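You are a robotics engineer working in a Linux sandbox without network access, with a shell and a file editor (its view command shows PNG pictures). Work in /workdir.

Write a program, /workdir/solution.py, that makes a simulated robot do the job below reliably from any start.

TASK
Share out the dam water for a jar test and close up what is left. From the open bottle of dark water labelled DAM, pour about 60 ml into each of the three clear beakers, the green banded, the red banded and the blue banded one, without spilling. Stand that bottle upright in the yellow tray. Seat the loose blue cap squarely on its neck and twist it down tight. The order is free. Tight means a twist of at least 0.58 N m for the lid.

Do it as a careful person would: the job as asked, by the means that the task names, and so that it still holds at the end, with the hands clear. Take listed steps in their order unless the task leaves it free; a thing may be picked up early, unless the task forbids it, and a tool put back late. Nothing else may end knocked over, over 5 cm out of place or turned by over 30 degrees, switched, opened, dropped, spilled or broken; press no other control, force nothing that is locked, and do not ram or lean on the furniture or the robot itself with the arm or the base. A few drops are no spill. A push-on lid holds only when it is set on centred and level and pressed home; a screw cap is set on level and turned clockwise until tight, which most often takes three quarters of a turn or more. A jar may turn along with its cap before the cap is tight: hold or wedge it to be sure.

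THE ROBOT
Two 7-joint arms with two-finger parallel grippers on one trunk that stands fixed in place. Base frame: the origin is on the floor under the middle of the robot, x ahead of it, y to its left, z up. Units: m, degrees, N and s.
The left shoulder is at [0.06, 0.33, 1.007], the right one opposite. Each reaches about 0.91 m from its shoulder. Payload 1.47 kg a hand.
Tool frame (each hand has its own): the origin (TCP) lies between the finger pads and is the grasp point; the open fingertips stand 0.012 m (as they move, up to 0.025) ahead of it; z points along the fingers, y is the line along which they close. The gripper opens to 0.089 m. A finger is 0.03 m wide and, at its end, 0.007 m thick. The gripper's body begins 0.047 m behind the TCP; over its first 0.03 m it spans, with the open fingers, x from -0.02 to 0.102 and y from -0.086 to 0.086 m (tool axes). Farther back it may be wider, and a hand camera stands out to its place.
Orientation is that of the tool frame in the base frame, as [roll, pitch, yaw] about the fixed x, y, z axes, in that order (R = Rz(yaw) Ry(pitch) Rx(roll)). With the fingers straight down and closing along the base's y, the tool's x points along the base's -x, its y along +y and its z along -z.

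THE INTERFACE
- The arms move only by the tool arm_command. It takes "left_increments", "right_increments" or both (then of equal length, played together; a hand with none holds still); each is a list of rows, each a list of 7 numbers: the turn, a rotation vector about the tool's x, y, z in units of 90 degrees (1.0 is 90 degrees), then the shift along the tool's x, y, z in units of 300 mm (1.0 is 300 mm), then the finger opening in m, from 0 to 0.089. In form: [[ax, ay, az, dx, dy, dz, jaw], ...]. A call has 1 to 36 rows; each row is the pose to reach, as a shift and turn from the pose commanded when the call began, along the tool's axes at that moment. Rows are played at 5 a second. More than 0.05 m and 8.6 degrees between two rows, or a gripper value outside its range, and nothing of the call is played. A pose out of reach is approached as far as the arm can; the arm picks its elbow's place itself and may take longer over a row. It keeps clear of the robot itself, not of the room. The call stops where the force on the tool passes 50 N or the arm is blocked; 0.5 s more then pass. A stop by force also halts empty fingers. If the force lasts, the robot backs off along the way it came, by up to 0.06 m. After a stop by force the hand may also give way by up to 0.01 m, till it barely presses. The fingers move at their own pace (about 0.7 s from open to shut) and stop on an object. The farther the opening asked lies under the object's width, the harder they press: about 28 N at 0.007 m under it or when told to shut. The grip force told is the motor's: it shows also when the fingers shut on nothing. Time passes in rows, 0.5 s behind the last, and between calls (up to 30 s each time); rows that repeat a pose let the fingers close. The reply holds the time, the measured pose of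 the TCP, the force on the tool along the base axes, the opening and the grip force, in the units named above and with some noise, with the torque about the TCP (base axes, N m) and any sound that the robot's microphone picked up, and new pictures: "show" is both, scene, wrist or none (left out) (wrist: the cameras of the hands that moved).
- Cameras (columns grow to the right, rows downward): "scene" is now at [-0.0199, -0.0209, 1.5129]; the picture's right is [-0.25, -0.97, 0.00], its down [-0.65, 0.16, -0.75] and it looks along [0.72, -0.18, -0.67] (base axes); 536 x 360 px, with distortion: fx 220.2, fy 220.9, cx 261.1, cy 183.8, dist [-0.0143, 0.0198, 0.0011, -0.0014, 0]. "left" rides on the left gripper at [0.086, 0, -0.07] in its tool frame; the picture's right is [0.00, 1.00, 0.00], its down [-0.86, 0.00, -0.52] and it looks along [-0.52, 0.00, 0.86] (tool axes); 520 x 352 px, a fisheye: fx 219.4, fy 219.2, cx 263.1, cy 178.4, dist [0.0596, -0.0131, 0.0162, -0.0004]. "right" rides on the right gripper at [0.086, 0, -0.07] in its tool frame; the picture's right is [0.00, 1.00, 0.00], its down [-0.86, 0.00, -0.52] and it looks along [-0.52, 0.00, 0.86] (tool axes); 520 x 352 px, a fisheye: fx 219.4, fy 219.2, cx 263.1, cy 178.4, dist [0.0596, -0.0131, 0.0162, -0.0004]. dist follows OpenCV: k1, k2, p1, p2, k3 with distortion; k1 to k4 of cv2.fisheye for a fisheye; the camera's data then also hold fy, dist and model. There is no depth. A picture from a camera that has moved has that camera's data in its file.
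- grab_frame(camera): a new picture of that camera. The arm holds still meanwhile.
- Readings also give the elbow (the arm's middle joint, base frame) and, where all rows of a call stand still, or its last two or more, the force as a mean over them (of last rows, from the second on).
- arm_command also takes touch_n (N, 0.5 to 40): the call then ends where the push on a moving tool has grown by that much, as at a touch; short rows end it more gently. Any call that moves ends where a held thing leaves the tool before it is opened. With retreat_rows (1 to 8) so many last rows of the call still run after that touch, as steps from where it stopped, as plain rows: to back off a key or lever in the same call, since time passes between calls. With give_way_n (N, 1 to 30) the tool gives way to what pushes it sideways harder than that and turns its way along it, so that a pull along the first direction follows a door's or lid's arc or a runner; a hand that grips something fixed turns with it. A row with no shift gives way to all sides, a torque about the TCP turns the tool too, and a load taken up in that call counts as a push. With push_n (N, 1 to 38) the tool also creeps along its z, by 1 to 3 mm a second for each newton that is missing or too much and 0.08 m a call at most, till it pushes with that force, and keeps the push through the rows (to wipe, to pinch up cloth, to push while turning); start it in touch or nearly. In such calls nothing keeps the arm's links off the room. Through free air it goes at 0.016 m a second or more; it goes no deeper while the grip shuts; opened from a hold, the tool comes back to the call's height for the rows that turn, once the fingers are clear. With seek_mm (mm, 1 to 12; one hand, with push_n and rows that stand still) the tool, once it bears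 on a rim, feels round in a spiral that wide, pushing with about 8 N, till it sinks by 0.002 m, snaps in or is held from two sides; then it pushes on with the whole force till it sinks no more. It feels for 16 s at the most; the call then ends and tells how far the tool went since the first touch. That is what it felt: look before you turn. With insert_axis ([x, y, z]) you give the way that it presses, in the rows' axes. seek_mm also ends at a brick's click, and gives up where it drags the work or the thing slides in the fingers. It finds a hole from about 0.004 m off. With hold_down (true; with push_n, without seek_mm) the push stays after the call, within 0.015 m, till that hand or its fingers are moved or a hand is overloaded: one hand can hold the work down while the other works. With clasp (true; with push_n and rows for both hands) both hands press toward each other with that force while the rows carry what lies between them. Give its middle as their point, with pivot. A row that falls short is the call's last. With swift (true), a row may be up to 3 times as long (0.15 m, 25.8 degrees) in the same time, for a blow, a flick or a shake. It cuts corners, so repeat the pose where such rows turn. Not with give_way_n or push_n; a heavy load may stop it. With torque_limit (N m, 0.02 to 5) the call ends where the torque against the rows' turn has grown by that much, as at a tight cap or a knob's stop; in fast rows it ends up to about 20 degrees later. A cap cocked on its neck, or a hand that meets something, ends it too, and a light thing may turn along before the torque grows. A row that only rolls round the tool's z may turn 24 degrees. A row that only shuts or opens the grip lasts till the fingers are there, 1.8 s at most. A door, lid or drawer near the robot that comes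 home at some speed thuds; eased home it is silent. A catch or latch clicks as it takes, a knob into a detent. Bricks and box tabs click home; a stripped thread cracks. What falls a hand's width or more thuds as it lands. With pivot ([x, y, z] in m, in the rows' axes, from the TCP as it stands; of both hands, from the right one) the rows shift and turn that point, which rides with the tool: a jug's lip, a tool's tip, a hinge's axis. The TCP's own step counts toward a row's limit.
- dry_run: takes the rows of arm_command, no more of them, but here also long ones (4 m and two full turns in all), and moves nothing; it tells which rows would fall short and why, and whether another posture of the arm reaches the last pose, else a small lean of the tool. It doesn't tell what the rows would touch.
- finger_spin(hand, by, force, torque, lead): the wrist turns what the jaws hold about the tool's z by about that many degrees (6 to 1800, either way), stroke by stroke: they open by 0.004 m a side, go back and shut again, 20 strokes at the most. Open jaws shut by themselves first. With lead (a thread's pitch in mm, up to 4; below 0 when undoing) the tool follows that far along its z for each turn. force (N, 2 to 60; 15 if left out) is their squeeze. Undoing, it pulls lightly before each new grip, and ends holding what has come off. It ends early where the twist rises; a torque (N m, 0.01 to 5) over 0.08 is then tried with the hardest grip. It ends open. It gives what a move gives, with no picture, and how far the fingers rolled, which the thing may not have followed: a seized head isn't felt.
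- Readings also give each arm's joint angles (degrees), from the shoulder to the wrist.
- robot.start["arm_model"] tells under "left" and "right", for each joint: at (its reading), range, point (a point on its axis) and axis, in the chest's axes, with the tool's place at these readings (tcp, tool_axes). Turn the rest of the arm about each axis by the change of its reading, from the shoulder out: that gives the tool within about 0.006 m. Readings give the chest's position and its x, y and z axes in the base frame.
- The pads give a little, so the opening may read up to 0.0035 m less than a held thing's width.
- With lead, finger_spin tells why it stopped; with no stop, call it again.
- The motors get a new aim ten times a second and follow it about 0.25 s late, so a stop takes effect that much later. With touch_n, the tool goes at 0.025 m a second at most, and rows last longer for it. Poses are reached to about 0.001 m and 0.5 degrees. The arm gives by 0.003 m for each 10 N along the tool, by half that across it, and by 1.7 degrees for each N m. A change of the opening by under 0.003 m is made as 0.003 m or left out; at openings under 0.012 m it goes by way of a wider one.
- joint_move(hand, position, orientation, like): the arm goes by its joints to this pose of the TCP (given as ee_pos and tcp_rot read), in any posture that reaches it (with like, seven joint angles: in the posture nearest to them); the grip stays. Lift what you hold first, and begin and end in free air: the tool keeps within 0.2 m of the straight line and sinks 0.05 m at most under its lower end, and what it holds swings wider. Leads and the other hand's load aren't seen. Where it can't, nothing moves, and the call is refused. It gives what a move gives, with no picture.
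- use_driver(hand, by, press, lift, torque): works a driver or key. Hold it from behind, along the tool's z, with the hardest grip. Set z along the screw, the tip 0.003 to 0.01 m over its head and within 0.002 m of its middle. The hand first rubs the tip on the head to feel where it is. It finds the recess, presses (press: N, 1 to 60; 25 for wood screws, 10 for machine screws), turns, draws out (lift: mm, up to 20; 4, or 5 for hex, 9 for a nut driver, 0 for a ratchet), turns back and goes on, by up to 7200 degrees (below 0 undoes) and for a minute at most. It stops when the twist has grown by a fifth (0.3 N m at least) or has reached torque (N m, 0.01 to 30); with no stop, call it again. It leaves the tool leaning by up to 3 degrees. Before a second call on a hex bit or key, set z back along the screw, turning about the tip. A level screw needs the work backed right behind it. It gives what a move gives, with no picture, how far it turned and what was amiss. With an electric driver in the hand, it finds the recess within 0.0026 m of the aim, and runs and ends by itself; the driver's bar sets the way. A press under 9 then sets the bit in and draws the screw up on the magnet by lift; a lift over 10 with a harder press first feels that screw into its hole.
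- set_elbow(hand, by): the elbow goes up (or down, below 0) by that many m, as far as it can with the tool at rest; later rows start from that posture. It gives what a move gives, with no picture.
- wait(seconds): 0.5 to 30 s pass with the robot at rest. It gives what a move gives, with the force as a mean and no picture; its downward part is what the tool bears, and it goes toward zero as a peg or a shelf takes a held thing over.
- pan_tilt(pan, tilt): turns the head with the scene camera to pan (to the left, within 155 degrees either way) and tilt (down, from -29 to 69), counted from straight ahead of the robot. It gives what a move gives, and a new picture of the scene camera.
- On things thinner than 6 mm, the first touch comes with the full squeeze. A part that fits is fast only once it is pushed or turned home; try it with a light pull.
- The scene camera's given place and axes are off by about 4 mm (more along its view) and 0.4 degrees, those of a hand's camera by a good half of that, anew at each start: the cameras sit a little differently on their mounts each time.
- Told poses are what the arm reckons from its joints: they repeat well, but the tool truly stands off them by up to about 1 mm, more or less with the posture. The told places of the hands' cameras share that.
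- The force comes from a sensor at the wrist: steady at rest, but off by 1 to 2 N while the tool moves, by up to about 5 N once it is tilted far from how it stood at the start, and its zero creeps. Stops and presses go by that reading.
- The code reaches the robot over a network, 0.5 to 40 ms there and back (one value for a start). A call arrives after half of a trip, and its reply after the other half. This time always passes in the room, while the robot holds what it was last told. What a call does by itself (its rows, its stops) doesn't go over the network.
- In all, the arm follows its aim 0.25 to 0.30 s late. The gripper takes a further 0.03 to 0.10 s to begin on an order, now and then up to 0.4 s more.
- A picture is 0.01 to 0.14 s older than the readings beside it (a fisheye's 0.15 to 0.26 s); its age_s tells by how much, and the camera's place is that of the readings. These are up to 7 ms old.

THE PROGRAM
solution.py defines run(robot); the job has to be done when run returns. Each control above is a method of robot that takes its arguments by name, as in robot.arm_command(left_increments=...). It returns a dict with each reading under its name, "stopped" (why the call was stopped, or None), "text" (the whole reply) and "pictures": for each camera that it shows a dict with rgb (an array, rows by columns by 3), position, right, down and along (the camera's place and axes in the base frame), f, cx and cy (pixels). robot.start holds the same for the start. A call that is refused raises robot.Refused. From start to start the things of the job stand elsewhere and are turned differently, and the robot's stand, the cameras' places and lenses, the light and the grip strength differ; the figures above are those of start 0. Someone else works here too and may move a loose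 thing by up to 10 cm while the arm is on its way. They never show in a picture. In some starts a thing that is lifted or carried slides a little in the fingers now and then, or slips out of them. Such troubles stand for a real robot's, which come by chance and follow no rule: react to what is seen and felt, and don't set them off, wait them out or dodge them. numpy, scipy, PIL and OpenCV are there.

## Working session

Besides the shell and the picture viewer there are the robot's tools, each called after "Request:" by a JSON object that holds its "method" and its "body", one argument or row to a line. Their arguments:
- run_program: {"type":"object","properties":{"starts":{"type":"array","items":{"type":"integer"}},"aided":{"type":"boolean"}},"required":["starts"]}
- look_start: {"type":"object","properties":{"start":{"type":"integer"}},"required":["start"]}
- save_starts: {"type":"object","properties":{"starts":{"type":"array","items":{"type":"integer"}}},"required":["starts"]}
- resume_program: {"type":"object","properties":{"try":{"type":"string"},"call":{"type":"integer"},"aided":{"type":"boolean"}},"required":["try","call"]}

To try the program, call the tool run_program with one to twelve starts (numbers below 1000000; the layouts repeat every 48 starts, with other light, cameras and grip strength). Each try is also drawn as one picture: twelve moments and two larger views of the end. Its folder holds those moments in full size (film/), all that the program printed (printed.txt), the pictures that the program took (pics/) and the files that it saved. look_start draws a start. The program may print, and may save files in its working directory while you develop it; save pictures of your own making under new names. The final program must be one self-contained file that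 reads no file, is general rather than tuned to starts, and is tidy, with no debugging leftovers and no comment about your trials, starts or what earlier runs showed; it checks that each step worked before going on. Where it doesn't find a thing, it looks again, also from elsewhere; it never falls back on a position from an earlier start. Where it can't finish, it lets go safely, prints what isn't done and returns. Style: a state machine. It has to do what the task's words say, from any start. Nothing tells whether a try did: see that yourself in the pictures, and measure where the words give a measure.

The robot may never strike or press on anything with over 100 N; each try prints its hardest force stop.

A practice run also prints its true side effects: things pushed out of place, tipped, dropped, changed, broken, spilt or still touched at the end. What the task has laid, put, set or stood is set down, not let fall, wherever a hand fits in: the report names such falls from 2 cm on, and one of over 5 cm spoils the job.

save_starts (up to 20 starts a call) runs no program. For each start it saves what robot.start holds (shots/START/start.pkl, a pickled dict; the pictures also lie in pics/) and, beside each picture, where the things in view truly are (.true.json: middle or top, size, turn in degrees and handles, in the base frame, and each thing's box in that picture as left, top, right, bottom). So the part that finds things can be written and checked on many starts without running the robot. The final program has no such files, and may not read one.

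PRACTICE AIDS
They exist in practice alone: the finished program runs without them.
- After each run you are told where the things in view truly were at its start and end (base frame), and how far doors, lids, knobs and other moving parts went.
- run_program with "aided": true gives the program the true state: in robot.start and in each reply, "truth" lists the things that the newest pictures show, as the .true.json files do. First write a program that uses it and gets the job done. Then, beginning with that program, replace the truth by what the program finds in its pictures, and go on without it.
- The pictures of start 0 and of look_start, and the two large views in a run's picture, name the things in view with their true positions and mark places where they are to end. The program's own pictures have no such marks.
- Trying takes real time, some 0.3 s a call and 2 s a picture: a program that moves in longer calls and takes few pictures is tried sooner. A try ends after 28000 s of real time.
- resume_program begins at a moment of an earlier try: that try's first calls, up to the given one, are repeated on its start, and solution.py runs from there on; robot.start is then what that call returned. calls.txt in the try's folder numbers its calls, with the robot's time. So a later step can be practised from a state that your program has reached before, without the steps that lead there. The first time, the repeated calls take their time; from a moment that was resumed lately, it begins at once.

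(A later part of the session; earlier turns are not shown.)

View /tmp/end.png

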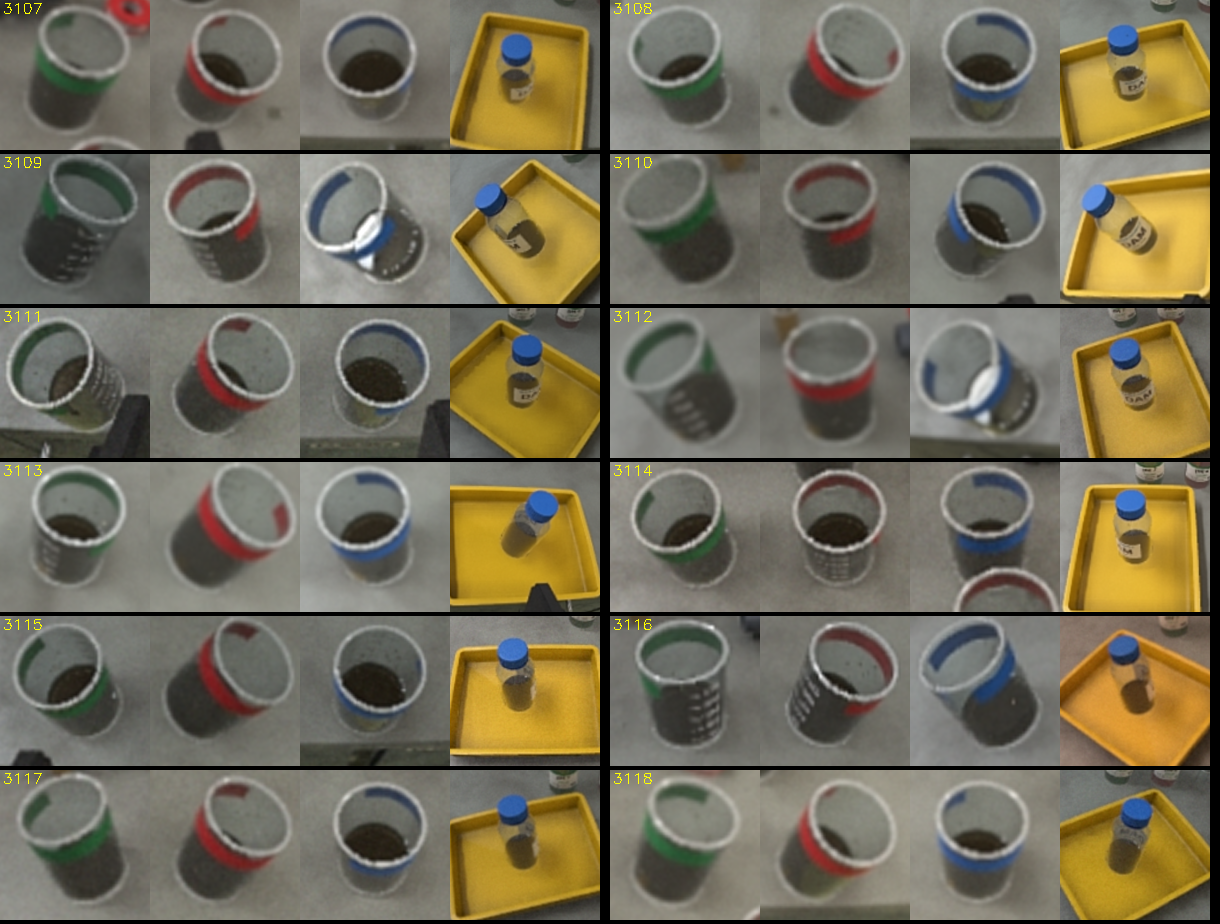

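```bash
cd /workdir/dev; cat p5_job.py | head -420
```

```text
# --------------------------------------------------------------------------- the job

VIEWPOINTS = (((0.47, 0.28, 1.18), 35), ((0.53, 0.16, 1.20), 45), ((0.53, 0.50, 1.20), 45))
PARKED = ((0.38, 0.58, 1.20), 35)
BURST, SMALL = 0.65, 20  # a burst aims at this part of the water that is missing, or at all of a small amount
SURPRISE = 10           # a reading this far from what a burst should have given is checked
TOUCH, PULL = 4, 8      # the forces that tell that a load stands, and that the cap is fast on the neck
SNUG, TWIST = 0.2, 0.72  # the torques (N m) for running the cap down and for twisting it home
HANDING_OVER = -4.5     # the worth of an errand that has to be left to the other hand
LEAST_THREAD = 100      # a cap that binds after fewer degrees is cocked
VISITS = {'survey': 10, 'recover': 10, 'take_bottle': 14, 'pour': 30, 'set_down': 10}   # else 6 each


Station = namedtuple('Station', 'worth capper grips')


def mirrored(hand, spot):
    """A pose that is given for the left hand as place and dip, for either hand."""
    (x, y, z), dip = spot
    return Pose(np.array([x, hand.side * y, z]), tool_frame(0, dip))


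def best_worth(plans):
    return plans[0].worth if plans else -math.inf


def best_at_places(plans):
    """The best worth among the plans for each place."""
    return {tuple(plan.detail.place): plan.worth for plan in reversed(plans)}


def true_centre(looks, height):
    """A circle's place from two looks (tool pose, eye, place as seen) with the tool rolled between.

    The camera sits a little off its told place.  That error turns with the tool; the circle doesn't.
    """
    design, seen = [], []
    for pose, eye, place in looks:
        sight = above(place, height) - eye
        onto_level = np.eye(3) - np.outer(sight, UP) / sight[2]
        design.append(np.c_[np.eye(2), (onto_level @ pose.R)[:2, :2]])
        seen.append(place)
    fit = np.linalg.solve(np.concatenate(design), np.concatenate(seen))
    return fit[:2], float(np.linalg.norm(fit[2:]))


class Job:
    """The state machine: each state is a method that does one step and names the next state."""

    def __init__(self, robot):
        self.robot = robot
        self.hands = [Hand(robot, 'right'), Hand(robot, 'left')]
        self.room = Room()
        self.shares = dict.fromkeys(BEAKERS, 0.0)
        self.water, self.gauged = KEPT[1], False    # until some of it is gauged, the most there can be
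        self.cap, self.turned = 'loose', 0.0
        self.views, self.bad_spots = [], []
        self.carrier = self.capper = self.cap_grips = None

    def run(self):
        state, visits = 'survey', Counter()
        while state != 'finish':
            visits[state] += 1
            state = self.attempt(state if visits[state] <= VISITS.get(state, 6) else 'give_up')
        self.report()

    def attempt(self, state):
        print(state)
        try:
            return getattr(self, state)()
        except (Stuck, self.robot.Refused) as trouble:
            print(f'  {trouble}')
            if isinstance(trouble, NoWay) and state in ('steady_bottle', 'seat_cap', 'tighten'):
                self.bad_spots.append(self.room.places['bottle'])
            return 'recover'

    def report(self):
        missing = [f'the {beaker} beaker has {self.shares[beaker]:.0f} ml' for beaker in self.unfilled()]
        missing += [] if self.cap == 'tight' else ['the cap is not tight']
        missing += [] if self.in_tray() else ['the bottle is not in the tray']
        print('Not done: ' + '; '.join(missing) if missing else 'Done.')

    # ----- what is known

    def unfilled(self):
        return [beaker for beaker in BEAKERS if self.shares[beaker] < SHARE - 8]

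    def in_tray(self):
        places = self.room.places
        return 'bottle' in places and 'tray' in places and self.room.beyond_tray(places['bottle']) < -0.04

    def other(self, hand):
        return self.hands[1 - self.hands.index(hand)]

    def next_step(self):
        """The state that goes on with the job while both hands are empty."""
        if self.unfilled():
            return 'take_bottle'
        if self.cap == 'tight':
            return 'finish' if self.in_tray() else 'take_bottle'
        stations = self.capping_stations([self.room.places['bottle']])
        if not stations:
            return 'take_bottle'
        _, self.capper, self.cap_grips = stations.popitem()[1]
        return 'take_cap' if self.cap == 'loose' else 'steady_bottle'

    # ----- looking

    def view(self, hand):
        """A hand's picture; a slide of the carried bottle that it shows counts as a change of the room."""
        view = View(hand.picture(), hand.balls())
        if hand.has_slid(view.pic) and hand.load == 'bottle':
            self.room.changes += 1
        return view

    def drum(self):
        return 'bottle' if self.cap == 'loose' else 'closed'

    def take_in(self, view):
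        """Note the things that stand in a view; their sightings by name."""
        room, seen = self.room, {}

        def note(name, sighted):
            if sighted:
                seen[name] = sighted
                room.note(name, sighted)

        for colour, sighted in see_beakers(view, room.strip(), room.places).items():
            note(colour, sighted)
        if 'bottle' in room.places or all(hand.load != 'bottle' for hand in self.hands):
            note('bottle', see_blue(view, room.strip(), self.drum(), room.places))
        if self.cap == 'loose' and all(hand.load != 'cap' for hand in self.hands):
            note('cap', see_blue(view, room.strip(), 'cap', room.places))
        note('tray', see_tray([view], room.strip(), 0.62))
        return seen

    def look(self, hand):
        return self.take_in(self.view(hand))

    def sees_change(self, hand):
        """Look; whether a thing has been moved or the carried bottle has slid."""
        changes = self.room.changes
        self.look(hand)
        return self.room.changes != changes

    def still_there(self, hand, name, place, within):
        """Look; whether a thing is seen within a distance of its place and nothing has been moved."""
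        changes = self.room.changes
        seen = self.look(hand).get(name)
        if seen is None:
            raise Stuck(f'the {name} is not in sight')
        self.room.places[name] = seen.place
        return self.room.changes == changes and apart(seen.place, place) < within

    # ----- planning

    def imagine(self, hand, ways, jaw, **load):
        return foresee(self.room, hand, ways, 'there', jaw, **load)

    def plan(self, hand, ways, start, jaw, touches):
        """The best way from where the hand is, or None.  A way that keeps failing yields to others."""
        ways = (way._replace(bonus=way.bonus - 2 * hand.repeats(way.route[-1])) for way in ways)
        plans = foresee(self.room, hand, ways, start, jaw, hand.load, hand.grip, touches, self.other(hand))
        return next((plan for plan in plans[:6] if start == 'swing' or hand.reaches(plan.route)), None)

    def plan_approach(self, hand, ways, jaw, touches):
        """Swing a parked hand near a thing and look at it; then the best of its ways from there."""
        if hand.load is None and hand.pose.p[2] > BENCH + FREE_H - 0.01:
            plan = self.plan(hand, ways(), 'swing', jaw, touches)
            if plan:
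                with contextlib.suppress(self.robot.Refused):
                    hand.swing(plan.route[0], plan.posture)
                self.look(hand)
        plan = self.plan(hand, ways(), 'here', jaw, touches)
        if plan is None:
            raise NoWay(f'the {hand.name} hand has no clear way to the {touches[0]}')
        if hand.load is None and hand.jaw != jaw:
            hand.set_jaw(jaw)
        hand.goals.append(plan.route[-1])
        return plan

    def free_spots(self):
        """Places on the front of the bench with room round them, away from where a step has failed."""
        room = self.room
        others = [place for name, place in room.places.items() if name != 'tray'] + self.bad_spots
        spots = itertools.product(room.edge + np.array([0.045, 0.075, 0.11, 0.15, 0.20]), np.arange(-0.40, 0.45, 0.035))
        return [spot for spot in spots
                if room.beyond_tray(spot) > 0.055 and all(apart(spot, place) > 0.095 for place in others)]

    def grasp_worths(self, hand, spots, grips, lift):
        ways = (way for spot in spots for way in ways_to_grasp(hand, spot, grips, lift))
        return best_at_places(self.imagine(hand, ways, OPEN, touches=('bottle',)))

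    def capping_stations(self, spots):
        """The spots where one hand can cap the bottle while the other steadies it.

        If there is none, then those where a leaning hand can at least seat the cap.
        """
        stations = self.stations_for(spots, CAP_GRIPS)
        return stations or (self.stations_for(spots, CAP_GRIPS[-1:]) if self.cap == 'loose' else {})

    def stations_for(self, spots, grips):
        stations = {}
        for capper in self.hands:
            fetch = 0.0
            if self.cap == 'loose':
                ways = ways_from_above(capper, self.room.places['cap'], CAP_H, 0.0, grips)
                fetch = best_worth(self.imagine(capper, ways, CAP_JAW, touches=('cap',)))
            if fetch == -math.inf:
                continue
            near = [spot for spot in spots if apart(spot, capper.model.points[0]) < 0.85
                    and all(apart(spot, bad) > 0.05 for bad in self.bad_spots)]
            ways = (way for spot in near
                    for way in ways_from_above(capper, spot, CLOSED_H + CAP_H, CLOSED_H, grips[:1]))
            caps = best_at_places(self.imagine(capper, ways, CAP_JAW, touches=('bottle',)))
            for spot, hold in self.grasp_worths(self.other(capper), caps, STEADY_GRIPS, 0.0).items():
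                station = Station(fetch + caps[spot] + hold, capper, grips)
                if spot not in stations or station.worth > stations[spot].worth:
                    stations[spot] = station
        return stations

    def pouring_ways(self, hand, grip, beaker):
        last = tilt_keeping(self.water + self.shares[beaker] - SHARE - (25 if self.gauged else 85))
        return ways_to_pour(hand, grip, beaker, self.room.places[beaker], last)

    def tray_ways(self, hand, grip):
        x, y, yaw = self.room.places['tray']
        for offset in itertools.product((0.0, -0.035, 0.035), (0.0, -0.02, 0.02)):
            place = (x, y) + turn(UP, yaw)[:2, :2] @ offset
            yield from ways_to_set(hand, grip, place, TRAY_FLOOR, -15 * math.hypot(*offset))

    def pouring_worth(self, hand, beaker):
        grip = CARRY_GRIPS[0][0]
        return best_worth(self.imagine(hand, self.pouring_ways(hand, grip, beaker), 2 * BOTTLE_R,
                                       load='bottle', grip=grip, touches=(beaker,)))

    def fitness(self, hand):
        """How well a hand can take the bottle and do with it what is left to do."""
        grasps = self.grasp_worths(hand, [self.room.places['bottle']], CARRY_GRIPS, CARRY_H)
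        errands = [self.pouring_worth(hand, beaker) for beaker in self.unfilled()]
        if self.cap == 'tight':
            grip = CARRY_GRIPS[0][0]
            errands.append(best_worth(self.imagine(hand, self.tray_ways(hand, grip), OPEN,
                                                   load='bottle', grip=grip, touches=('bottle',))))
        return max(grasps.values(), default=-math.inf) + sum(max(worth, HANDING_OVER) for worth in errands)

    # ----- parts of steps

    def park(self, hand):
        hand.swing(mirrored(hand, PARKED))

    def back_off(self, hand):
        """Draw a hand back: by the way it came to the bottle, else along its fingers, up and towards its shoulder."""
        if hand.load is None:
            hand.let_go()
        if hand.way_in and np.linalg.norm(hand.pose.p - hand.way_in[-1].p) < 0.01:
            hand.move(*hand.way_in[-2::-1])
            return
        if hand.pose.p[2] < BENCH + 0.17:
            hand.move(shifted(hand.pose, -hand.pose.R[:, 2] * 0.04), within=1.0)
        for height, inward, aside in ((0.17, 0.03, 0.0), (FREE_H + 0.02, 0.07, 0.06)):
            pose = hand.pose
            if pose.p[2] < BENCH + height:
                by = np.array([0, hand.side * aside, 0]) - heading(hand.bearing(pose.p)) * inward
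                hand.move(Pose(above(pose.p + by, height), pose.R), within=1.0)

    def grasp_bottle(self, hand, grips, lift):
        """Bring the open fingers round the bottle, looking on the way; the plan, or None if it has moved."""
        places = self.room.places
        plan = self.plan_approach(hand, lambda: ways_to_grasp(hand, places['bottle'], grips, lift), OPEN, ('bottle',))
        high, near, at, _ = plan.route
        hand.move(high)
        if not self.still_there(hand, 'bottle', plan.detail.place, 0.012):
            return None
        frame = Pose(above(places['bottle'], 0.0), at.R @ plan.detail.grip.R.T)
        changes = self.room.changes
        for pose, step in ((near, 0.03), (at, 0.015)):
            hand.move(shifted(pose, frame.p - above(plan.detail.place, 0.0)), step=step)
            view = self.view(hand)
            self.take_in(view)
            lie = see_held(view.pic, frame, self.drum())
            if lie is None or np.linalg.norm(lie.shift) > 0.016 or self.room.changes != changes:
                hand.move(near, high)
                return None
            frame = shifted(frame, frame.R @ lie.shift * (1, 1, 0))
        hand.way_in = [high, near, hand.pose]
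        return plan

    def come_over(self, hand, name, top, height, grips):
        """Centre the hand over a round thing by two looks; (pose to go down to, grip), or None."""
        places = self.room.places
        plan = self.plan_approach(hand, lambda: ways_from_above(hand, places[name], top, height, grips),
                                  CAP_JAW, (name,))
        high, first, second, near, at = plan.route

        def aimed(pose):
            return shifted(pose, np.r_[places[name] - plan.detail.place, 0])

        looks = []
        for route in ((high, first), (second,)):
            hand.move(*map(aimed, route), rest=2)
            if not self.still_there(hand, name, places[name], 0.012):
                hand.move(high)
                return None
            looks.append((hand.pose, hand.eye(), places[name]))
        places[name], error = true_centre(looks, top)
        if error > 0.008:
            hand.move(high)
            return None
        grip = hand.grip if hand.load else plan.detail.grip
        at = shifted(aimed(at), at.R @ grip.R.T @ (grip.p - plan.detail.grip.p))
        hand.move(shifted(at, near.p - plan.route[-1].p), step=0.02, rest=2)
        return at, grip

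    def find_lying(self):
        """The frame of the closed bottle on its side, by the survey's views and then from right over its cap."""
        room = self.room
        cap = see_fallen_cap(self.views, room.strip(), 0.002, room.places['blue'])
        if cap is None or self.cap != 'tight':
            raise Stuck('not found: bottle')
        hand = self.hands[int(cap[1] > 0)]
        self.park(self.other(hand))
        axes = tool_frame(hand.bearing(cap), 60)
        hand.swing(Pose(above(cap, 0.30) - axes @ CAMERA, axes))
        view = self.view(hand)
        cap = see_fallen_cap([view], around(cap, 0.045), 0.001, room.places['blue'])
        if cap is None:
            raise Stuck('the fallen bottle is not in sight')

        def likelihood(frame):      # the body is on the side of the cap where it has room, and where it shows
            body = np.array([(*frame.p + frame.R[:, 2] * height, BOTTLE_R / 2) for height in (0.02, 0.05, 0.08)])
            return np.min(list(room.gaps(body).values())) > 0, body_contrast(view, frame)

        return max((lying(cap, cap[2] + half_turn) for half_turn in (0, 180)), key=likelihood)

    def put_down(self, hand, plan):
        """Carry the load to a plan's place, lower it by touch until it stands, let go and leave.

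        The hand looks shortly before the place and right over it, and gives the plan up (False)
        if things are no longer as it thought.
        """
        over, at, near, high = plan.route
        load, place = hand.load, plan.detail.place
        hand.goals.append(high)
        on_way = [pose for pose in between(hand.pose, over, 0.02, 5) if apart(pose.p, over.p) > 0.2]
        for pose in (*on_way[-1:], over):
            hand.move(pose, step=0.02)
            if self.sees_change(hand):
                return False
        hand.move(shifted(at, UP * (TRAY_H + 0.006)), step=0.02)
        stands = hand.feel(-TRAY_H - 0.018, TOUCH) or hand.feel(-SINK, TOUCH)
        if not stands or hand.pose.p[2] > at.p[2] + (0.010 if hand.drum else SINK):
            self.bad_spots.append(place)
            hand.move(over)
            raise Stuck(f'the {load} finds no footing')
        hand.let_go()
        self.room.note(load, Sighting(place, 1.0))
        hand.move(near, high)
        self.look(hand)
        return True

    # ----- the states

    def survey(self):
        """Find everything anew with both hands' cameras, from more viewpoints if need be."""
        room = self.room = Room()
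        wanted = {'bottle', 'tray', *BEAKERS} | ({'cap'} if self.cap == 'loose' else set())
        self.views = []
        for viewpoint in VIEWPOINTS:
            for hand in self.hands:
                hand.swing(mirrored(hand, viewpoint))
            views = [self.view(hand) for hand in self.hands]
            self.views += views
            room.edge = room.edge or see_bench_edge(views)
            for view in views:
                self.take_in(view)
            tray = see_tray(views, room.strip(), 0.55)
            if tray:
                room.note('tray', tray)
            missing = sorted(wanted - set(room.places))
            if not missing:
                return self.next_step()
        if missing == ['bottle']:
            return 'pick_up_fallen'
        raise Stuck('not found: ' + ', '.join(missing))

    def take_bottle(self):
        """Pick the bottle up with the hand that can do most with it."""
        hand = self.carrier = max(self.hands, key=self.fitness)
        self.park(self.other(hand))
        plan = self.grasp_bottle(hand, CARRY_GRIPS, CARRY_H)
        if plan is None:
            return 'take_bottle'
        hand.close_on('bottle', plan.detail.grip, self.drum())
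        self.room.forget('bottle')
        hand.move(shifted(hand.pose, UP * CARRY_H), step=0.015)
        self.look(hand)
        return 'pour' if self.unfilled() else 'stand_in_tray' if self.cap == 'tight' else 'set_down'

    def pour(self):
        """Give one beaker its share, taking the hardest one in reach first, while the tilt is least."""
        hand, places = self.carrier, self.room.places
        hand.check_grip()
        plans = [self.plan(hand, self.pouring_ways(hand, hand.grip, beaker), 'here', hand.width, (beaker,))
                 for beaker in self.unfilled()]
        if not all(plans):      # the bottle has to change hands: leave to the other one what it does better
            plans = [plan for plan in plans
                     if plan and plan.worth > self.pouring_worth(self.other(hand), plan.detail.beaker) - 0.5]
        plan = min(plans, key=lambda plan: plan.worth, default=None)
        if plan is None:
            return 'set_down'
        spout, (upright, peek) = plan.detail, plan.route[:2]
        aimed = places[spout.beaker]
        hand.goals.append(plan.route[-1])
        hand.move(upright, peek, step=0.02, swing=5)
        try:
            if self.still_there(hand, spout.beaker, aimed, 0.012):
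                self.fill(hand, spout)
```

```bash
cd /workdir/dev; cat p5_job.py | tail -n +421
```

```text
        finally:
            if hand.load:
                hand.move(peek, upright, step=0.02)
        return 'pour'

    def fill(self, hand, spout):
        """Pour in bursts; after each the bottle is tipped back and the water in the beaker is read."""
        beaker, place = spout.beaker, self.room.places[spout.beaker]
        tilt = TILTS[0]

        def tip(to, swing):
            nonlocal tilt
            tilts = np.linspace(tilt, to, max(1, math.ceil(abs(to - tilt) / swing)) + 1)[1:]
            hand.move(*(tipped(hand.grip, place, spout, each) for each in tilts), swing=8)
            tilt = to

        def gauge(expected):
            """The last picture and the likeliest reading; one that fails or surprises is taken anew, further back."""
            readings = []
            for _ in range(2):
                tip(np.clip(tilt - 10, TILTS[0], GAUGE_TILT), 4)
                hand.wait(1.5)
                picture = hand.picture()
                reading = see_water(View(picture, hand.balls()), place)
                if reading is not None:
                    readings.append(reading)
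                    if reading < expected + SURPRISE and (reading > expected - SURPRISE or not self.gauged):
                        break
            return picture, min(readings, key=lambda reading: abs(reading - expected), default=None)

        hand.move(tipped(hand.grip, place, spout, tilt), step=0.02, swing=5)
        try:
            tip(np.clip(tilt_keeping(self.water) - 10, tilt, GAUGE_TILT), 4)
            if self.sees_change(hand):
                return
            for _ in range(8):
                before = self.shares[beaker]
                wanted = min(SHARE - before, max(BURST * (SHARE - before), SMALL))
                if wanted < 4:
                    break
                steepest = tilt_keeping(self.water - wanted - lagging(wanted))
                tip(max(tilt, tilt_keeping(self.water + 10)), 4)
                tip(steepest, 1.2)
                hand.wait(DWELL)
                picture, seen = gauge(before + wanted)
                poured = wanted if seen is None else max(seen - before, 0.0)
                self.shares[beaker] += poured
                self.water -= poured
                print(f'  the {beaker} beaker has {self.shares[beaker]:.0f} ml')
                if hand.has_slid(picture) or seen is None:
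                    break
                self.learn(poured, steepest)
        finally:
            if hand.load:
                tip(TILTS[0], 5)

    def learn(self, poured, steepest):
        """What is left in the bottle follows from a burst's tilt and, once water has run, from the sum too."""
        by_tilt = kept_at(steepest) + lagging(poured)
        self.water = (by_tilt + self.water) / 2 if self.gauged else by_tilt
        self.gauged = self.gauged or poured > 8

    def set_down(self):
        """Stand the bottle on the bench where it can be capped, or else where the other hand can take it."""
        hand, spots = self.carrier, self.free_spots()
        if self.unfilled() or self.cap == 'tight':
            worths = self.grasp_worths(self.other(hand), spots, CARRY_GRIPS[:1], CARRY_H)
        else:
            worths = {spot: station.worth for spot, station in self.capping_stations(spots).items()}
        ways = (way for spot, worth in worths.items() for way in ways_to_set(hand, hand.grip, spot, bonus=worth))
        plan = self.plan(hand, ways, 'here', OPEN, ('bottle',))
        if plan is None:
            raise Stuck('no place to set the bottle down')
        return self.next_step() if self.put_down(hand, plan) else 'set_down'

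    def take_cap(self):
        """Pick the cap up squarely and hold it ready beside the bottle."""
        hand = self.capper
        self.park(self.other(hand))
        found = self.come_over(hand, 'cap', CAP_H, 0.0, self.cap_grips)
        if found is None:
            return self.next_step()
        at, grip = found
        hand.move(at, step=0.008, rest=2)
        hand.close_on('cap', grip, 'cap')
        self.room.forget('cap')
        plan = self.plan(hand, ways_to_wait(hand, grip, self.room.places['bottle']), 'here', hand.width, ('cap',))
        if plan is None:
            raise Stuck('no way to carry the cap')
        hand.move(*plan.route, step=0.02)
        return 'steady_bottle'

    def steady_bottle(self):
        """Hold the standing bottle low down, so that it can't shift or turn under the cap."""
        hand = self.other(self.capper)
        if self.capper.load is None:
            self.park(self.capper)
        plan = self.grasp_bottle(hand, STEADY_GRIPS, 0.0)
        if plan is None:
            return 'steady_bottle'
        hand.close_on('bottle', plan.detail.grip)
        return 'seat_cap' if self.cap == 'loose' else 'tighten'

    def seat_cap(self):
        """Lower the cap onto the neck and press it on; if it stays on the rim, feel round for the fit."""
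        hand = self.capper
        hand.check_grip()
        found = self.come_over(hand, 'bottle', RING_H, SEATED_H, ((hand.grip, 0.0),))
        if found is None:
            return 'seat_cap'
        clear, down = shifted(hand.pose, UP * 0.02), (-UP @ hand.pose.R).tolist()
        hand.move(shifted(found[0], UP * (MOUTH_H - SEATED_H + 0.004)), step=0.005, rest=2)
        hand.feel(SEATED_H - MOUTH_H - 0.010, TOUCH)
        for feeling in ({}, {'seek_mm': 4}):
            hand.play([hand.pose] * 6, push_n=7, insert_axis=down, **feeling)
            hand.has_slid(hand.picture(), least=0.003, depth_share=0.0)     # cap and neck ring merge in the picture
            if hand.load_height() < SEATED_H + 0.004:
                break
        if hand.load_height() < SEATED_H + 0.004 or hand.feel(0.015, PULL):
            hand.let_go()
            self.cap, self.turned = 'seated', 0.0
        hand.move(clear, step=0.015, within=0.02)
        if self.cap == 'loose':
            return 'seat_cap'
        return 'tighten' if self.cap_grips is CAP_GRIPS else 'leave_bottle'

    def tighten(self):
        """Run the cap down its thread lightly, twist it home, and prove the twist at the wrist."""
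        hand = self.capper
        found = self.come_over(hand, 'bottle', SEATED_H + CAP_H, SEATED_H, CAP_GRIPS[:1])
        if found is None:
            return 'tighten'
        hand.move(found[0], step=0.008, rest=2)
        for torque in (SNUG, TWIST, TWIST):
            turned, bound = hand.spin(720, torque=torque)
            self.turned += turned
            if bound and self.turned < LEAST_THREAD:
                return 'unscrew'
            if bound and torque > TIGHT and hand.twists_by(TIGHT + 0.06):
                self.cap = 'tight'
                break
        hand.let_go()
        hand.move(shifted(hand.pose, UP * 0.045), step=0.015, within=0.02)
        return 'leave_bottle' if self.cap == 'tight' else 'tighten'

    def unscrew(self):
        """Undo a cap that has bound too soon; it is then put down, to be gripped squarely anew."""
        hand = self.capper
        hand.spin(-540)
        if not hand.holds('cap'):
            raise Stuck('the cap does not come off')
        hand.close_on('cap', CAP_GRIPS[0][0])
        self.cap = 'loose'
        return 'recover'

    def leave_bottle(self):
        """Take first the upper hand away from the standing bottle, then the one that steadies it."""
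        holder = self.other(self.capper)
        self.back_off(self.capper)
        self.park(self.capper)
        holder.let_go()
        self.back_off(holder)
        return self.next_step()

    def stand_in_tray(self):
        """Stand the closed bottle in the tray; the survey that follows shows whether it is there."""
        hand = self.carrier
        plan = self.plan(hand, self.tray_ways(hand, hand.grip), 'here', OPEN, ('bottle',))
        if plan is None:
            return 'set_down'
        return 'survey' if self.put_down(hand, plan) else 'stand_in_tray'

    def pick_up_fallen(self):
        """Take the bottle where it leans or lies after a fall; it is then put down like any other load."""
        leaning = see_leaning(self.views, self.room.strip(), self.drum())
        if leaning:
            ways, jaw = list(ways_to_pick_up(leaning, CARRY_GRIPS, range(0, 360, 15))), OPEN
        else:
            ways, jaw = list(ways_to_pick_up(self.find_lying(), FALLEN_GRIPS, (-12, 0, 12))), FALLEN_JAW
        hand = max(self.hands, key=lambda hand: best_worth(self.imagine(hand, ways, jaw)))
        self.park(self.other(hand))
        plan = self.plan_approach(hand, lambda: ways, jaw, ('bottle',))
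        high, near, at, lifted = plan.route
        hand.move(high, near, step=0.02)
        if hand.play(between(near, at, 0.003, 1) + [at], touch_n=PULL)['stopped']:
            raise Stuck('the fingers do not get round the fallen bottle')
        hand.close_on('bottle', plan.detail.grip)
        self.room.forget('bottle')
        hand.move(lifted, step=0.015)
        return 'recover'

    def recover(self):
        """Lift the hands clear and put down what they carry, to start afresh."""
        for hand in sorted(self.hands, key=lambda hand: -hand.pose.p[2]):
            if hand.load and hand.load_height() < 0.004:
                hand.let_go()
            elif hand.load == 'cap' and hand.feel(0.015, PULL):
                hand.let_go()
                self.cap = 'seated'
            if hand.load != 'bottle':
                self.back_off(hand)
        for hand in sorted(self.hands, key=lambda hand: hand.load is not None):
            if hand.load:
                ways = [way for spot in self.free_spots() for way in ways_to_set(hand, hand.grip, spot)]
                if self.cap == 'tight':
                    ways += [way for spot in self.free_spots() if spot[0] > self.room.edge + 0.09
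                             for way in ways_to_lay(hand, hand.grip, spot)]
                plan = self.plan(hand, ways, 'here', CAP_JAW if hand.load == 'cap' else OPEN, (hand.load,))
                if plan is None:
                    raise Stuck(f'no place to put the {hand.load} down')
                if not self.put_down(hand, plan):
                    return 'recover'
            self.park(hand)
        return 'survey'

    def give_up(self):
        """Leave everything standing safely when a step keeps failing."""
        for _ in range(3):
            if self.attempt('recover') != 'recover':
                break
        return 'finish'


def run(robot):
    Job(robot).run()
```

```bash
cd /workdir/dev; cat p2_model.py; cat p4_hand.py
```

```text
# --------------------------------------------------------------------------- foreseeing

HOME = np.radians([10, -48, 0, 147, -19, 27, 21])   # an easy posture, the hand over the bench's edge
TWIST_JOINT = 2         # twists the upper arm; at zero the elbow is on top
ELBOW_RANGE = np.radians([30, 170])


class ArmModel:
    """One arm's kinematics, worked out for many postures at once."""

    def __init__(self, model, chest):
        self.at = np.radians(model['at'])
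        self.low, self.high = np.radians(model['range']).T
        self.low[3], self.high[3] = ELBOW_RANGE
        self.points = np.array(model['point']) @ chest.R.T + chest.p
        self.axes = np.array(model['axis']) @ chest.R.T
        self.axes /= np.linalg.norm(self.axes, axis=1, keepdims=True)
        self.tool = carried(Pose(np.array(model['tcp']), np.array(model['tool_axes']).T), chest)

    def links(self, postures):
        """The tool's poses, a point on each joint's axis, and those axes."""
        spin, shift = np.tile(np.eye(3), (len(postures), 1, 1)), np.zeros((len(postures), 3))
        points, axes = [], []
        for point, axis, angles in zip(self.points, self.axes, (postures - self.at).T):
            points.append(spin @ point + shift)
            axes.append(spin @ axis)
            spin = spin @ Rotation.from_rotvec(np.outer(angles, axis)).as_matrix()
            shift = points[-1] - spin @ point
        return Pose(spin @ self.tool.p + shift, spin @ self.tool.R), np.stack(points, 1), np.stack(axes, 1)

    def effects(self, postures):
        """The tool's poses, and how each joint shifts and turns the tool."""
        tool, points, axes = self.links(postures)
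        return tool, np.concatenate([np.cross(axes, tool.p[:, None] - points), 0.3 * axes], 2)

    def agility(self, postures):
        """The joints' effect in its weakest direction.  Where it is small, they race for a slight move."""
        return np.linalg.svd(self.effects(postures)[1], compute_uv=False)[:, -1]

    def follow(self, postures, goals, rounds=3, locked=()):
        """The postures that bring the tool to nearby goals with the least motion, and the miss."""
        for _ in range(rounds):
            tool, effect = self.effects(postures)
            error = np.c_[goals.p - tool.p, 0.3 * np.cross(tool.R, goals.R, axis=1).sum(2) / 2]
            effect[:, list(locked)] = 0
            for _ in range(2):
                square = effect.transpose(0, 2, 1) @ effect + 1e-5 * np.eye(6)
                step = (effect @ np.linalg.solve(square, error[..., None]))[..., 0]
                at_stop = np.where(step > 0, postures >= self.high, postures <= self.low)
                if not at_stop.any():
                    break
                effect[at_stop] = 0
            step /= np.maximum(1, np.abs(step).max(1, keepdims=True) / 0.3)
            postures = np.clip(postures + step, self.low, self.high)
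        return postures, np.linalg.norm(error, axis=1)

    def postures_for(self, goals):
        """Easy postures for goals anywhere in reach, grown from the home posture."""
        postures = np.tile(HOME, (len(goals.p), 1))
        home = self.links(postures)[0]
        spin = Rotation.from_matrix(home.R.transpose(0, 2, 1) @ goals.R).as_rotvec()
        for part in np.linspace(0.1, 1, 10):
            on_way = Pose(home.p + part * (goals.p - home.p),
                          home.R @ Rotation.from_rotvec(part * spin).as_matrix())
            postures = self.follow(postures, on_way, rounds=2, locked=[TWIST_JOINT])[0]
        return self.follow(postures, goals)[0]

    def balls(self, postures, on_tool):
        """Balls (x, y, z, radius) that cover the given ones of the tool frame, wrist and forearm."""
        tool, points, axes = self.links(postures)
        wrist, elbow = points[:, 4], points[:, 3]
        back = axes[:, 4] * np.sign(((elbow - wrist) * axes[:, 4]).sum(1, keepdims=True))
        arm = [(wrist + points[:, 6]) / 2, wrist, *(wrist + back * k for k in (0.06, 0.12, 0.18, 0.24)), elbow]
        centres = np.concatenate([on_tool[:, :3] @ tool.R.transpose(0, 2, 1) + tool.p[:, None],
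                                  np.stack(arm, 1)], 1)
        radii = np.r_[on_tool[:, 3], 0.038, 0.040, 0.046, 0.050, 0.054, 0.058, 0.070]
        return np.concatenate([centres, np.broadcast_to(radii[:, None], (*centres.shape[:2], 1))], 2)


def fingertip_balls(jaw):
    return np.array([(x, side * (jaw / 2 + 0.005), z, 0.008)
                     for x in (-0.010, 0.010) for side in (-1, 1) for z in (-0.002, 0.018)])


def hand_balls(jaw):
    """Balls that cover the finger linkages, the gripper's body, the flange and the camera."""
    knuckle = 0.042 + 0.33 * jaw
    linkage = ((jaw / 2 + 0.006, -0.022), (knuckle - 0.008, -0.040), (knuckle, -0.058), (knuckle - 0.018, -0.075))
    return np.array([(0, side * y, z, 0.015) for side in (-1, 1) for y, z in linkage]
                    + [(0, y, -0.071, 0.025) for y in (-0.028, 0, 0.028)]
                    + [(0, y, -0.110, 0.032) for y in (-0.014, 0.014)]
                    + [(0, 0, z, 0.039) for z in (-0.15, -0.185, -0.22, -0.255)]
                    + [(0.092, 0, -0.080, 0.018), (0.060, 0, -0.100, 0.016)])


LOAD_BALLS = {'cap': np.array([(0, 0, CAP_H / 2, 0.023)]),
              'bottle': np.array([(0, 0, h, BOTTLE_R + 0.001) for h in (0.031, 0.055, 0.080)]
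                                 + [(0, 0, RING_H + 0.003, 0.023)]
                                 + [(x, y, 0.008, 0.009) for x, y, _ in spokes(8) * 0.023])}


def load_balls(load, grip):
    """Balls in the tool frame that cover a thing held with a grip."""
    if load is None:
        return np.zeros((0, 4))
    balls = LOAD_BALLS[load]
    return np.c_[(balls[:, :3] - grip.p) @ grip.R, balls[:, 3]]


def corner_distance(a, b):
    """The distance from a solid that a point lies beyond by a and b in two square directions."""
    return np.hypot(np.maximum(a, 0), np.maximum(b, 0)) + np.minimum(np.maximum(a, b), 0)


class Room:
    """Where the bench and the things on it were last seen."""

    DRUMS = {'bottle': ((BOTTLE_R, SHOULDER_H + 0.007), (CAP_R, CLOSED_H + CAP_H)), 'cap': ((CAP_R, CAP_H),),
             **{colour: ((BEAKER_R, BEAKER_H),) for colour in BEAKERS}}

    def __init__(self):
        self.edge = None
        self.places = {}
        self.worths = {}
        self.changes = 0

    def strip(self):
        """The box of the bench in which the things of the job stand."""
        return self.edge, self.edge + WORK_DEPTH, -0.8, 0.8

    def note(self, name, seen):
        """Take a sighting in if it is good enough beside the last one, or lies farther off than it can err."""
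        off = apart(seen.place, self.places.get(name, seen.place))
        moved = off > 0.02
        if seen.worth > (1.3 if moved else 0.7) * self.worths.get(name, 0.0) or off > 0.012 + 0.06 / seen.worth ** 2:
            self.places[name], self.worths[name] = np.array(seen.place), seen.worth
            self.changes += moved

    def forget(self, name):
        """Strike a thing that has been picked up."""
        self.places.pop(name, None)
        self.worths.pop(name, None)

    def beyond_tray(self, points):
        """How far points lie outside the tray's walls; below zero within them."""
        x, y, yaw = self.places['tray']
        beyond = np.abs((np.asarray(points)[..., :2] - (x, y)) @ turn(UP, yaw)[:2, :2]) - TRAY_HALF
        return corner_distance(beyond[..., 0], beyond[..., 1])

    def gaps(self, balls):
        """Each ball's gap to each obstacle, by the obstacle's name."""
        x, y, z, radius = np.moveaxis(balls, -1, 0)
        height, back = z - BENCH, self.edge + WORK_DEPTH
        gaps = {'bench': corner_distance(self.edge - 0.01 - x, height),
                'equipment': np.minimum(corner_distance(back - x, height - 0.14),
                                        corner_distance(back + 0.09 - x, height - 0.45))}
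        for name, place in self.places.items():
            if name == 'tray':
                gaps[name] = corner_distance(np.abs(self.beyond_tray(balls) + 0.004) - 0.008, height - TRAY_H)
            else:
                level = np.hypot(x - place[0], y - place[1])
                gaps[name] = np.min([corner_distance(level - r, height - h) for r, h in self.DRUMS[name]], 0)
        return {name: gap - radius for name, gap in gaps.items()}


# One way of doing a step: the tool's poses, a bonus for a favoured way, and what the step needs to know
Way = namedtuple('Way', 'route bonus detail')
Plan = namedtuple('Plan', 'worth route detail posture')
LEAST_GAP = 0.003


def stacked(poses):
    return Pose(np.array([pose.p for pose in poses]), np.array([pose.R for pose in poses]))


def foresee(room, hand, ways, start, jaw, load=None, grip=None, touches=(), other=None):
    """Play ways through on the arm's model; plans for those that are clear and in reach, best first.

    The arm starts from 'here', or by a 'swing' of its joints to a way's first pose, or is
    only imagined 'there'.  The fingertips and the load may come up to the things in `touches`.
    """
    ways, model = list(ways), hand.model
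    if not ways:
        return []
    paths = [path([hand.pose, *way.route] if start == 'here' else way.route, 0.03, 10) for way in ways]
    near = np.r_[fingertip_balls(jaw), load_balls(load, grip)]
    on_tool = np.r_[near, hand_balls(jaw)]
    others = other.balls(with_load=False) if other else np.zeros((0, 4))
    least = {}

    def mind_gaps(which, postures):
        balls = model.balls(postures, on_tool)
        gaps = {name: gap[:, len(near) if name in ('bench', *touches) else 0:]
                for name, gap in room.gaps(balls).items()}
        centres = balls[..., :3].reshape(-1, 3)
        close = others[((others[:, :3] > centres.min(0) - 0.16) & (others[:, :3] < centres.max(0) + 0.16)).all(1)]
        if len(close):
            gaps['arm'] = (cdist(centres, close[:, :3]) - close[:, 3]).min(1).reshape(len(balls), -1) - balls[..., 3]
        for name, gap in gaps.items():
            so_far = least.setdefault(name, np.ones(len(ways)))
            so_far[which] = np.minimum(so_far[which], gap.min(1))

    alive = np.arange(len(ways))
    if start == 'here':
        first = np.tile(hand.posture, (len(ways), 1))
    else:
        first = model.postures_for(stacked([poses[0] for poses in paths]))
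    if start == 'swing':
        for part in np.linspace(0.1, 0.9, 9):
            mind_gaps(alive, hand.posture + part * (first - hand.posture))
    postures, lengths = first.copy(), np.array([len(poses) for poses in paths])
    sound, travel = np.ones(len(ways), bool), np.zeros(len(ways))
    margin, agility = np.ones(len(ways)), np.ones(len(ways))
    for k in range(1 if start == 'here' else 0, lengths.max()):
        alive = np.flatnonzero(sound & (lengths > k))
        if not len(alive):
            break
        goals = stacked([paths[i][k] for i in alive])
        after, miss = model.follow(postures[alive], goals, rounds=4)
        step = np.abs(after - postures[alive]).max(1)
        postures[alive] = after
        travel[alive] += step + 4 * np.maximum(step - 0.25, 0)
        margin[alive] = np.minimum(margin[alive], np.minimum(after - model.low, model.high - after).min(1))
        if load == 'bottle':        # while it is tipped, a jerk of the arm would throw the water about
            tipping = alive[goals.R[:, 2] @ grip.R[2] < 0.7]
            if len(tipping):
                agility[tipping] = np.minimum(agility[tipping], model.agility(postures[tipping]))
        mind_gaps(alive, after)
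        sound[alive] = (miss < 0.002) & (step < 0.6)
        sound &= np.min(list(least.values()), 0) > LEAST_GAP
    crowding = sum(np.maximum(1 - gap / 0.045, 0) ** 2 + 2 * np.maximum(1 - gap / 0.012, 0) for gap in least.values())
    strain = np.maximum(1 - margin / 0.4, 0) ** 2 + 3 * np.maximum(1 - agility / 0.06, 0) ** 2
    worth = np.array([way.bonus for way in ways]) - 2 * (crowding + strain) - 0.08 * travel
    plans = [Plan(worth[i], ways[i].route, ways[i].detail, first[i]) for i in np.flatnonzero(sound)]
    return sorted(plans, key=lambda plan: -plan.worth)


# --------------------------------------------------------------------------- moving

class Stuck(Exception):
    """A step can't be done as things stand."""


class NoWay(Stuck):
    """A hand can't get to a thing."""


class Hand:
    """One arm of the robot: its readings, what it holds, and its moves to poses of the base frame."""

    WIDTHS = {'bottle': 2 * BOTTLE_R, 'cap': 2 * CAP_R}

    def __init__(self, robot, name):
        start = robot.start
        chest = Pose(np.array(start['chest position']), np.array(start['chest axes']).T)
        self.robot, self.name, self.side = robot, name, 1 if name == 'left' else -1
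        self.model = ArmModel(start['arm_model'][name], chest)
        self.jaw, self.load, self.grip = OPEN, None, None
        self.first_grip = self.drum = self.lie = None
        self.way_in, self.goals = [], []
        self.note(start)

    def note(self, reply):
        """Take this arm's readings from a reply."""
        angles = reply[f'{self.name}_tcp_rot']
        self.pose = Pose(np.array(reply[f'{self.name}_ee_pos']),
                         Rotation.from_euler('xyz', angles, degrees=True).as_matrix())
        self.posture = np.radians(reply[f'{self.name}_joint angles'])
        self.width = reply[f'{self.name}_width']
        if self.load and not self.holds(self.load):
            lost, self.load = self.load, None
            raise Stuck(f'the {lost} has left the {self.name} hand')
        return reply

    def holds(self, thing):
        return -0.005 < self.width - self.WIDTHS[thing] < 0.003

    def bearing(self, place):
        """The heading from the shoulder to a place."""
        shoulder = self.model.points[0]
        return math.degrees(math.atan2(place[1] - shoulder[1], place[0] - shoulder[0]))

    def repeats(self, goal):
        """How often the hand has set out anew for about the same goal."""
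        tries = sum(apart(goal.p, each.p) < 0.025 and np.abs(goal.R - each.R).max() < 0.1 for each in self.goals)
        return max(tries - 1, 0)

    def frame_for(self, grip):
        """The pose of a thing that the hand has in a grip."""
        axes = self.pose.R @ grip.R.T
        return Pose(self.pose.p - axes @ grip.p, axes)

    def load_height(self):
        """How high over the bench the held thing's foot is."""
        return self.frame_for(self.grip).p[2] - BENCH

    def balls(self, with_load=True):
        on_tool = np.r_[fingertip_balls(self.width), hand_balls(self.width),
                        load_balls(self.load if with_load else None, self.grip)]
        balls = self.model.balls(self.posture[None], on_tool)[0]
        balls[:len(on_tool), :3] = on_tool[:, :3] @ self.pose.R.T + self.pose.p
        return balls

    def rows(self, poses):
        here = self.pose
        rows = [np.r_[Rotation.from_matrix(here.R.T @ pose.R).as_rotvec() / (math.pi / 2),
                      (pose.p - here.p) @ here.R / 0.3, self.jaw].tolist() for pose in poses]
        return {f'{self.name}_increments': rows}

    def play(self, poses, **options):
        return self.note(self.robot.arm_command(**self.rows(poses), **options))

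    def reaches(self, route):
        return 'every row is in reach' in self.robot.dry_run(**self.rows(route))['text']

    def move(self, *route, step=0.03, swing=7.0, rest=1, within=0.008):
        """Go through free air along straight lines."""
        poses = path([self.pose, *route], step, swing)[1:] + [route[-1]] * rest
        for first in range(0, len(poses), MOST_ROWS):
            stopped = self.play(poses[first:first + MOST_ROWS])['stopped']
            if stopped:
                raise Stuck(f'the {self.name} hand was stopped: {stopped}')
        if np.linalg.norm(self.pose.p - route[-1].p) > within:
            raise Stuck(f'the {self.name} hand fell short')

    def swing(self, pose, posture=None):
        """Go by the joints from one free pose to another."""
        if posture is None:
            posture = self.model.postures_for(stacked([pose]))[0]
        if np.abs(posture - self.posture).max() > 0.03:
            angles = Rotation.from_matrix(pose.R).as_euler('xyz', degrees=True)
            self.note(self.robot.joint_move(hand=self.name, position=pose.p.tolist(), orientation=angles.tolist(),
                                            like=np.degrees(posture).tolist()))

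    def feel(self, rise, force):
        """Go gently up (or down, below zero) until a force resists; whether one did."""
        poses = between(self.pose, shifted(self.pose, UP * rise), max(0.0015, abs(rise) / MOST_ROWS), 1)
        return bool(self.play(poses, touch_n=force)['stopped'])

    def set_jaw(self, jaw):
        self.jaw = jaw
        self.play([self.pose] * 3)

    def close_on(self, thing, grip, drum=None):
        """Grip a thing; with the name of its blue drum, also note where the camera sees that."""
        self.set_jaw(self.WIDTHS[thing] - 0.015)
        if not self.holds(thing):
            raise Stuck(f'the {self.name} hand has not got the {thing}')
        self.load, self.grip, self.first_grip, self.drum = thing, grip, grip, drum
        if drum:
            self.lie = self.see_drum(self.picture())

    def see_drum(self, picture):
        """How the load lies.  One that isn't seen is taken to have sunk, and is put down by touch alone."""
        lie = see_held(picture, self.frame_for(self.grip), self.drum, hanging=self.load == 'bottle')
        if lie is None:
            self.grip, self.drum = shifted(self.grip, UP * SINK), None
            raise Stuck(f'the {self.load} is not seen between the fingers')
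        return lie

    def has_slid(self, picture, least=0.0015, depth_share=0.3):
        """Whether a carried thing has slid or tipped in the fingers; if so, the grip is brought up to date.

        The camera judges distance less well than direction, so only a share of a shift in depth counts.
        """
        if not (self.load and self.drum):
            return False
        lie, top = self.see_drum(picture), UP * BLUE_DRUMS[self.drum][0]
        slide, pitch = (lie.shift - self.lie.shift) * (1, 0, 1), lie.pitch - self.lie.pitch
        sight = top - self.grip.p - self.grip.R @ CAMERA
        in_depth = sight * (slide @ sight) / (sight @ sight)
        if np.linalg.norm(slide - (1 - depth_share) * in_depth) < least:
            return False
        print(f'  the {self.load} has slid by {1000 * np.linalg.norm(slide):.0f} mm')
        back = turn(LEFT, -pitch)
        self.grip = carried(self.grip, Pose(top - back @ (top + slide), back))
        return True

    def check_grip(self):
        if np.linalg.norm(self.grip.p - self.first_grip.p) > 0.012:
            raise Stuck(f'the {self.load} has slid too far and has to be gripped anew')

    def twists_by(self, torque):
        """Whether what is between the fingers withstands a clockwise torque without turning far."""
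        jaw = self.jaw
        self.set_jaw(0.02)
        start, twist = self.pose, 0.0
        rest = np.array(self.play([start] * 3)[f'{self.name}_moment'])
        for _ in range(10):
            reply = self.play([Pose(self.pose.p, self.pose.R @ turn(UP, 0.7))] * 3)
            twist = (rest - reply[f'{self.name}_moment']) @ start.R[:, 2]
            if twist > torque:
                break
        self.set_jaw(jaw)
        print(f'  the cap bears a twist of {twist:.2f} N m')
        return twist > torque

    def spin(self, by, **options):
        """Turn the cap between the fingers stroke by stroke; how far, and whether it then bound."""
        reply = self.robot.finger_spin(hand=self.name, by=by, force=20, lead=math.copysign(LEAD, by), **options)
        self.note(reply)
        self.jaw = self.width
        return reply['fingers rolled'], 'rose to the torque' in reply['text']

    def let_go(self):
        """Open the fingers; less wide when they point down, as round the cap, where room is scarce."""
        narrow, self.load = self.load != 'bottle' and self.pose.R[2, 2] < -0.8, None
        self.set_jaw(CAP_JAW if narrow else OPEN)

    def wait(self, seconds):
        self.note(self.robot.wait(seconds=seconds))

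    def eye(self):
        return self.pose.p + self.pose.R @ CAMERA

    def picture(self):
        """A new picture, placed by the tool's own reading so that what it shows fits the tool's moves."""
        return {**self.robot.grab_frame(camera=self.name)['pictures'][self.name], 'position': self.eye()}
```

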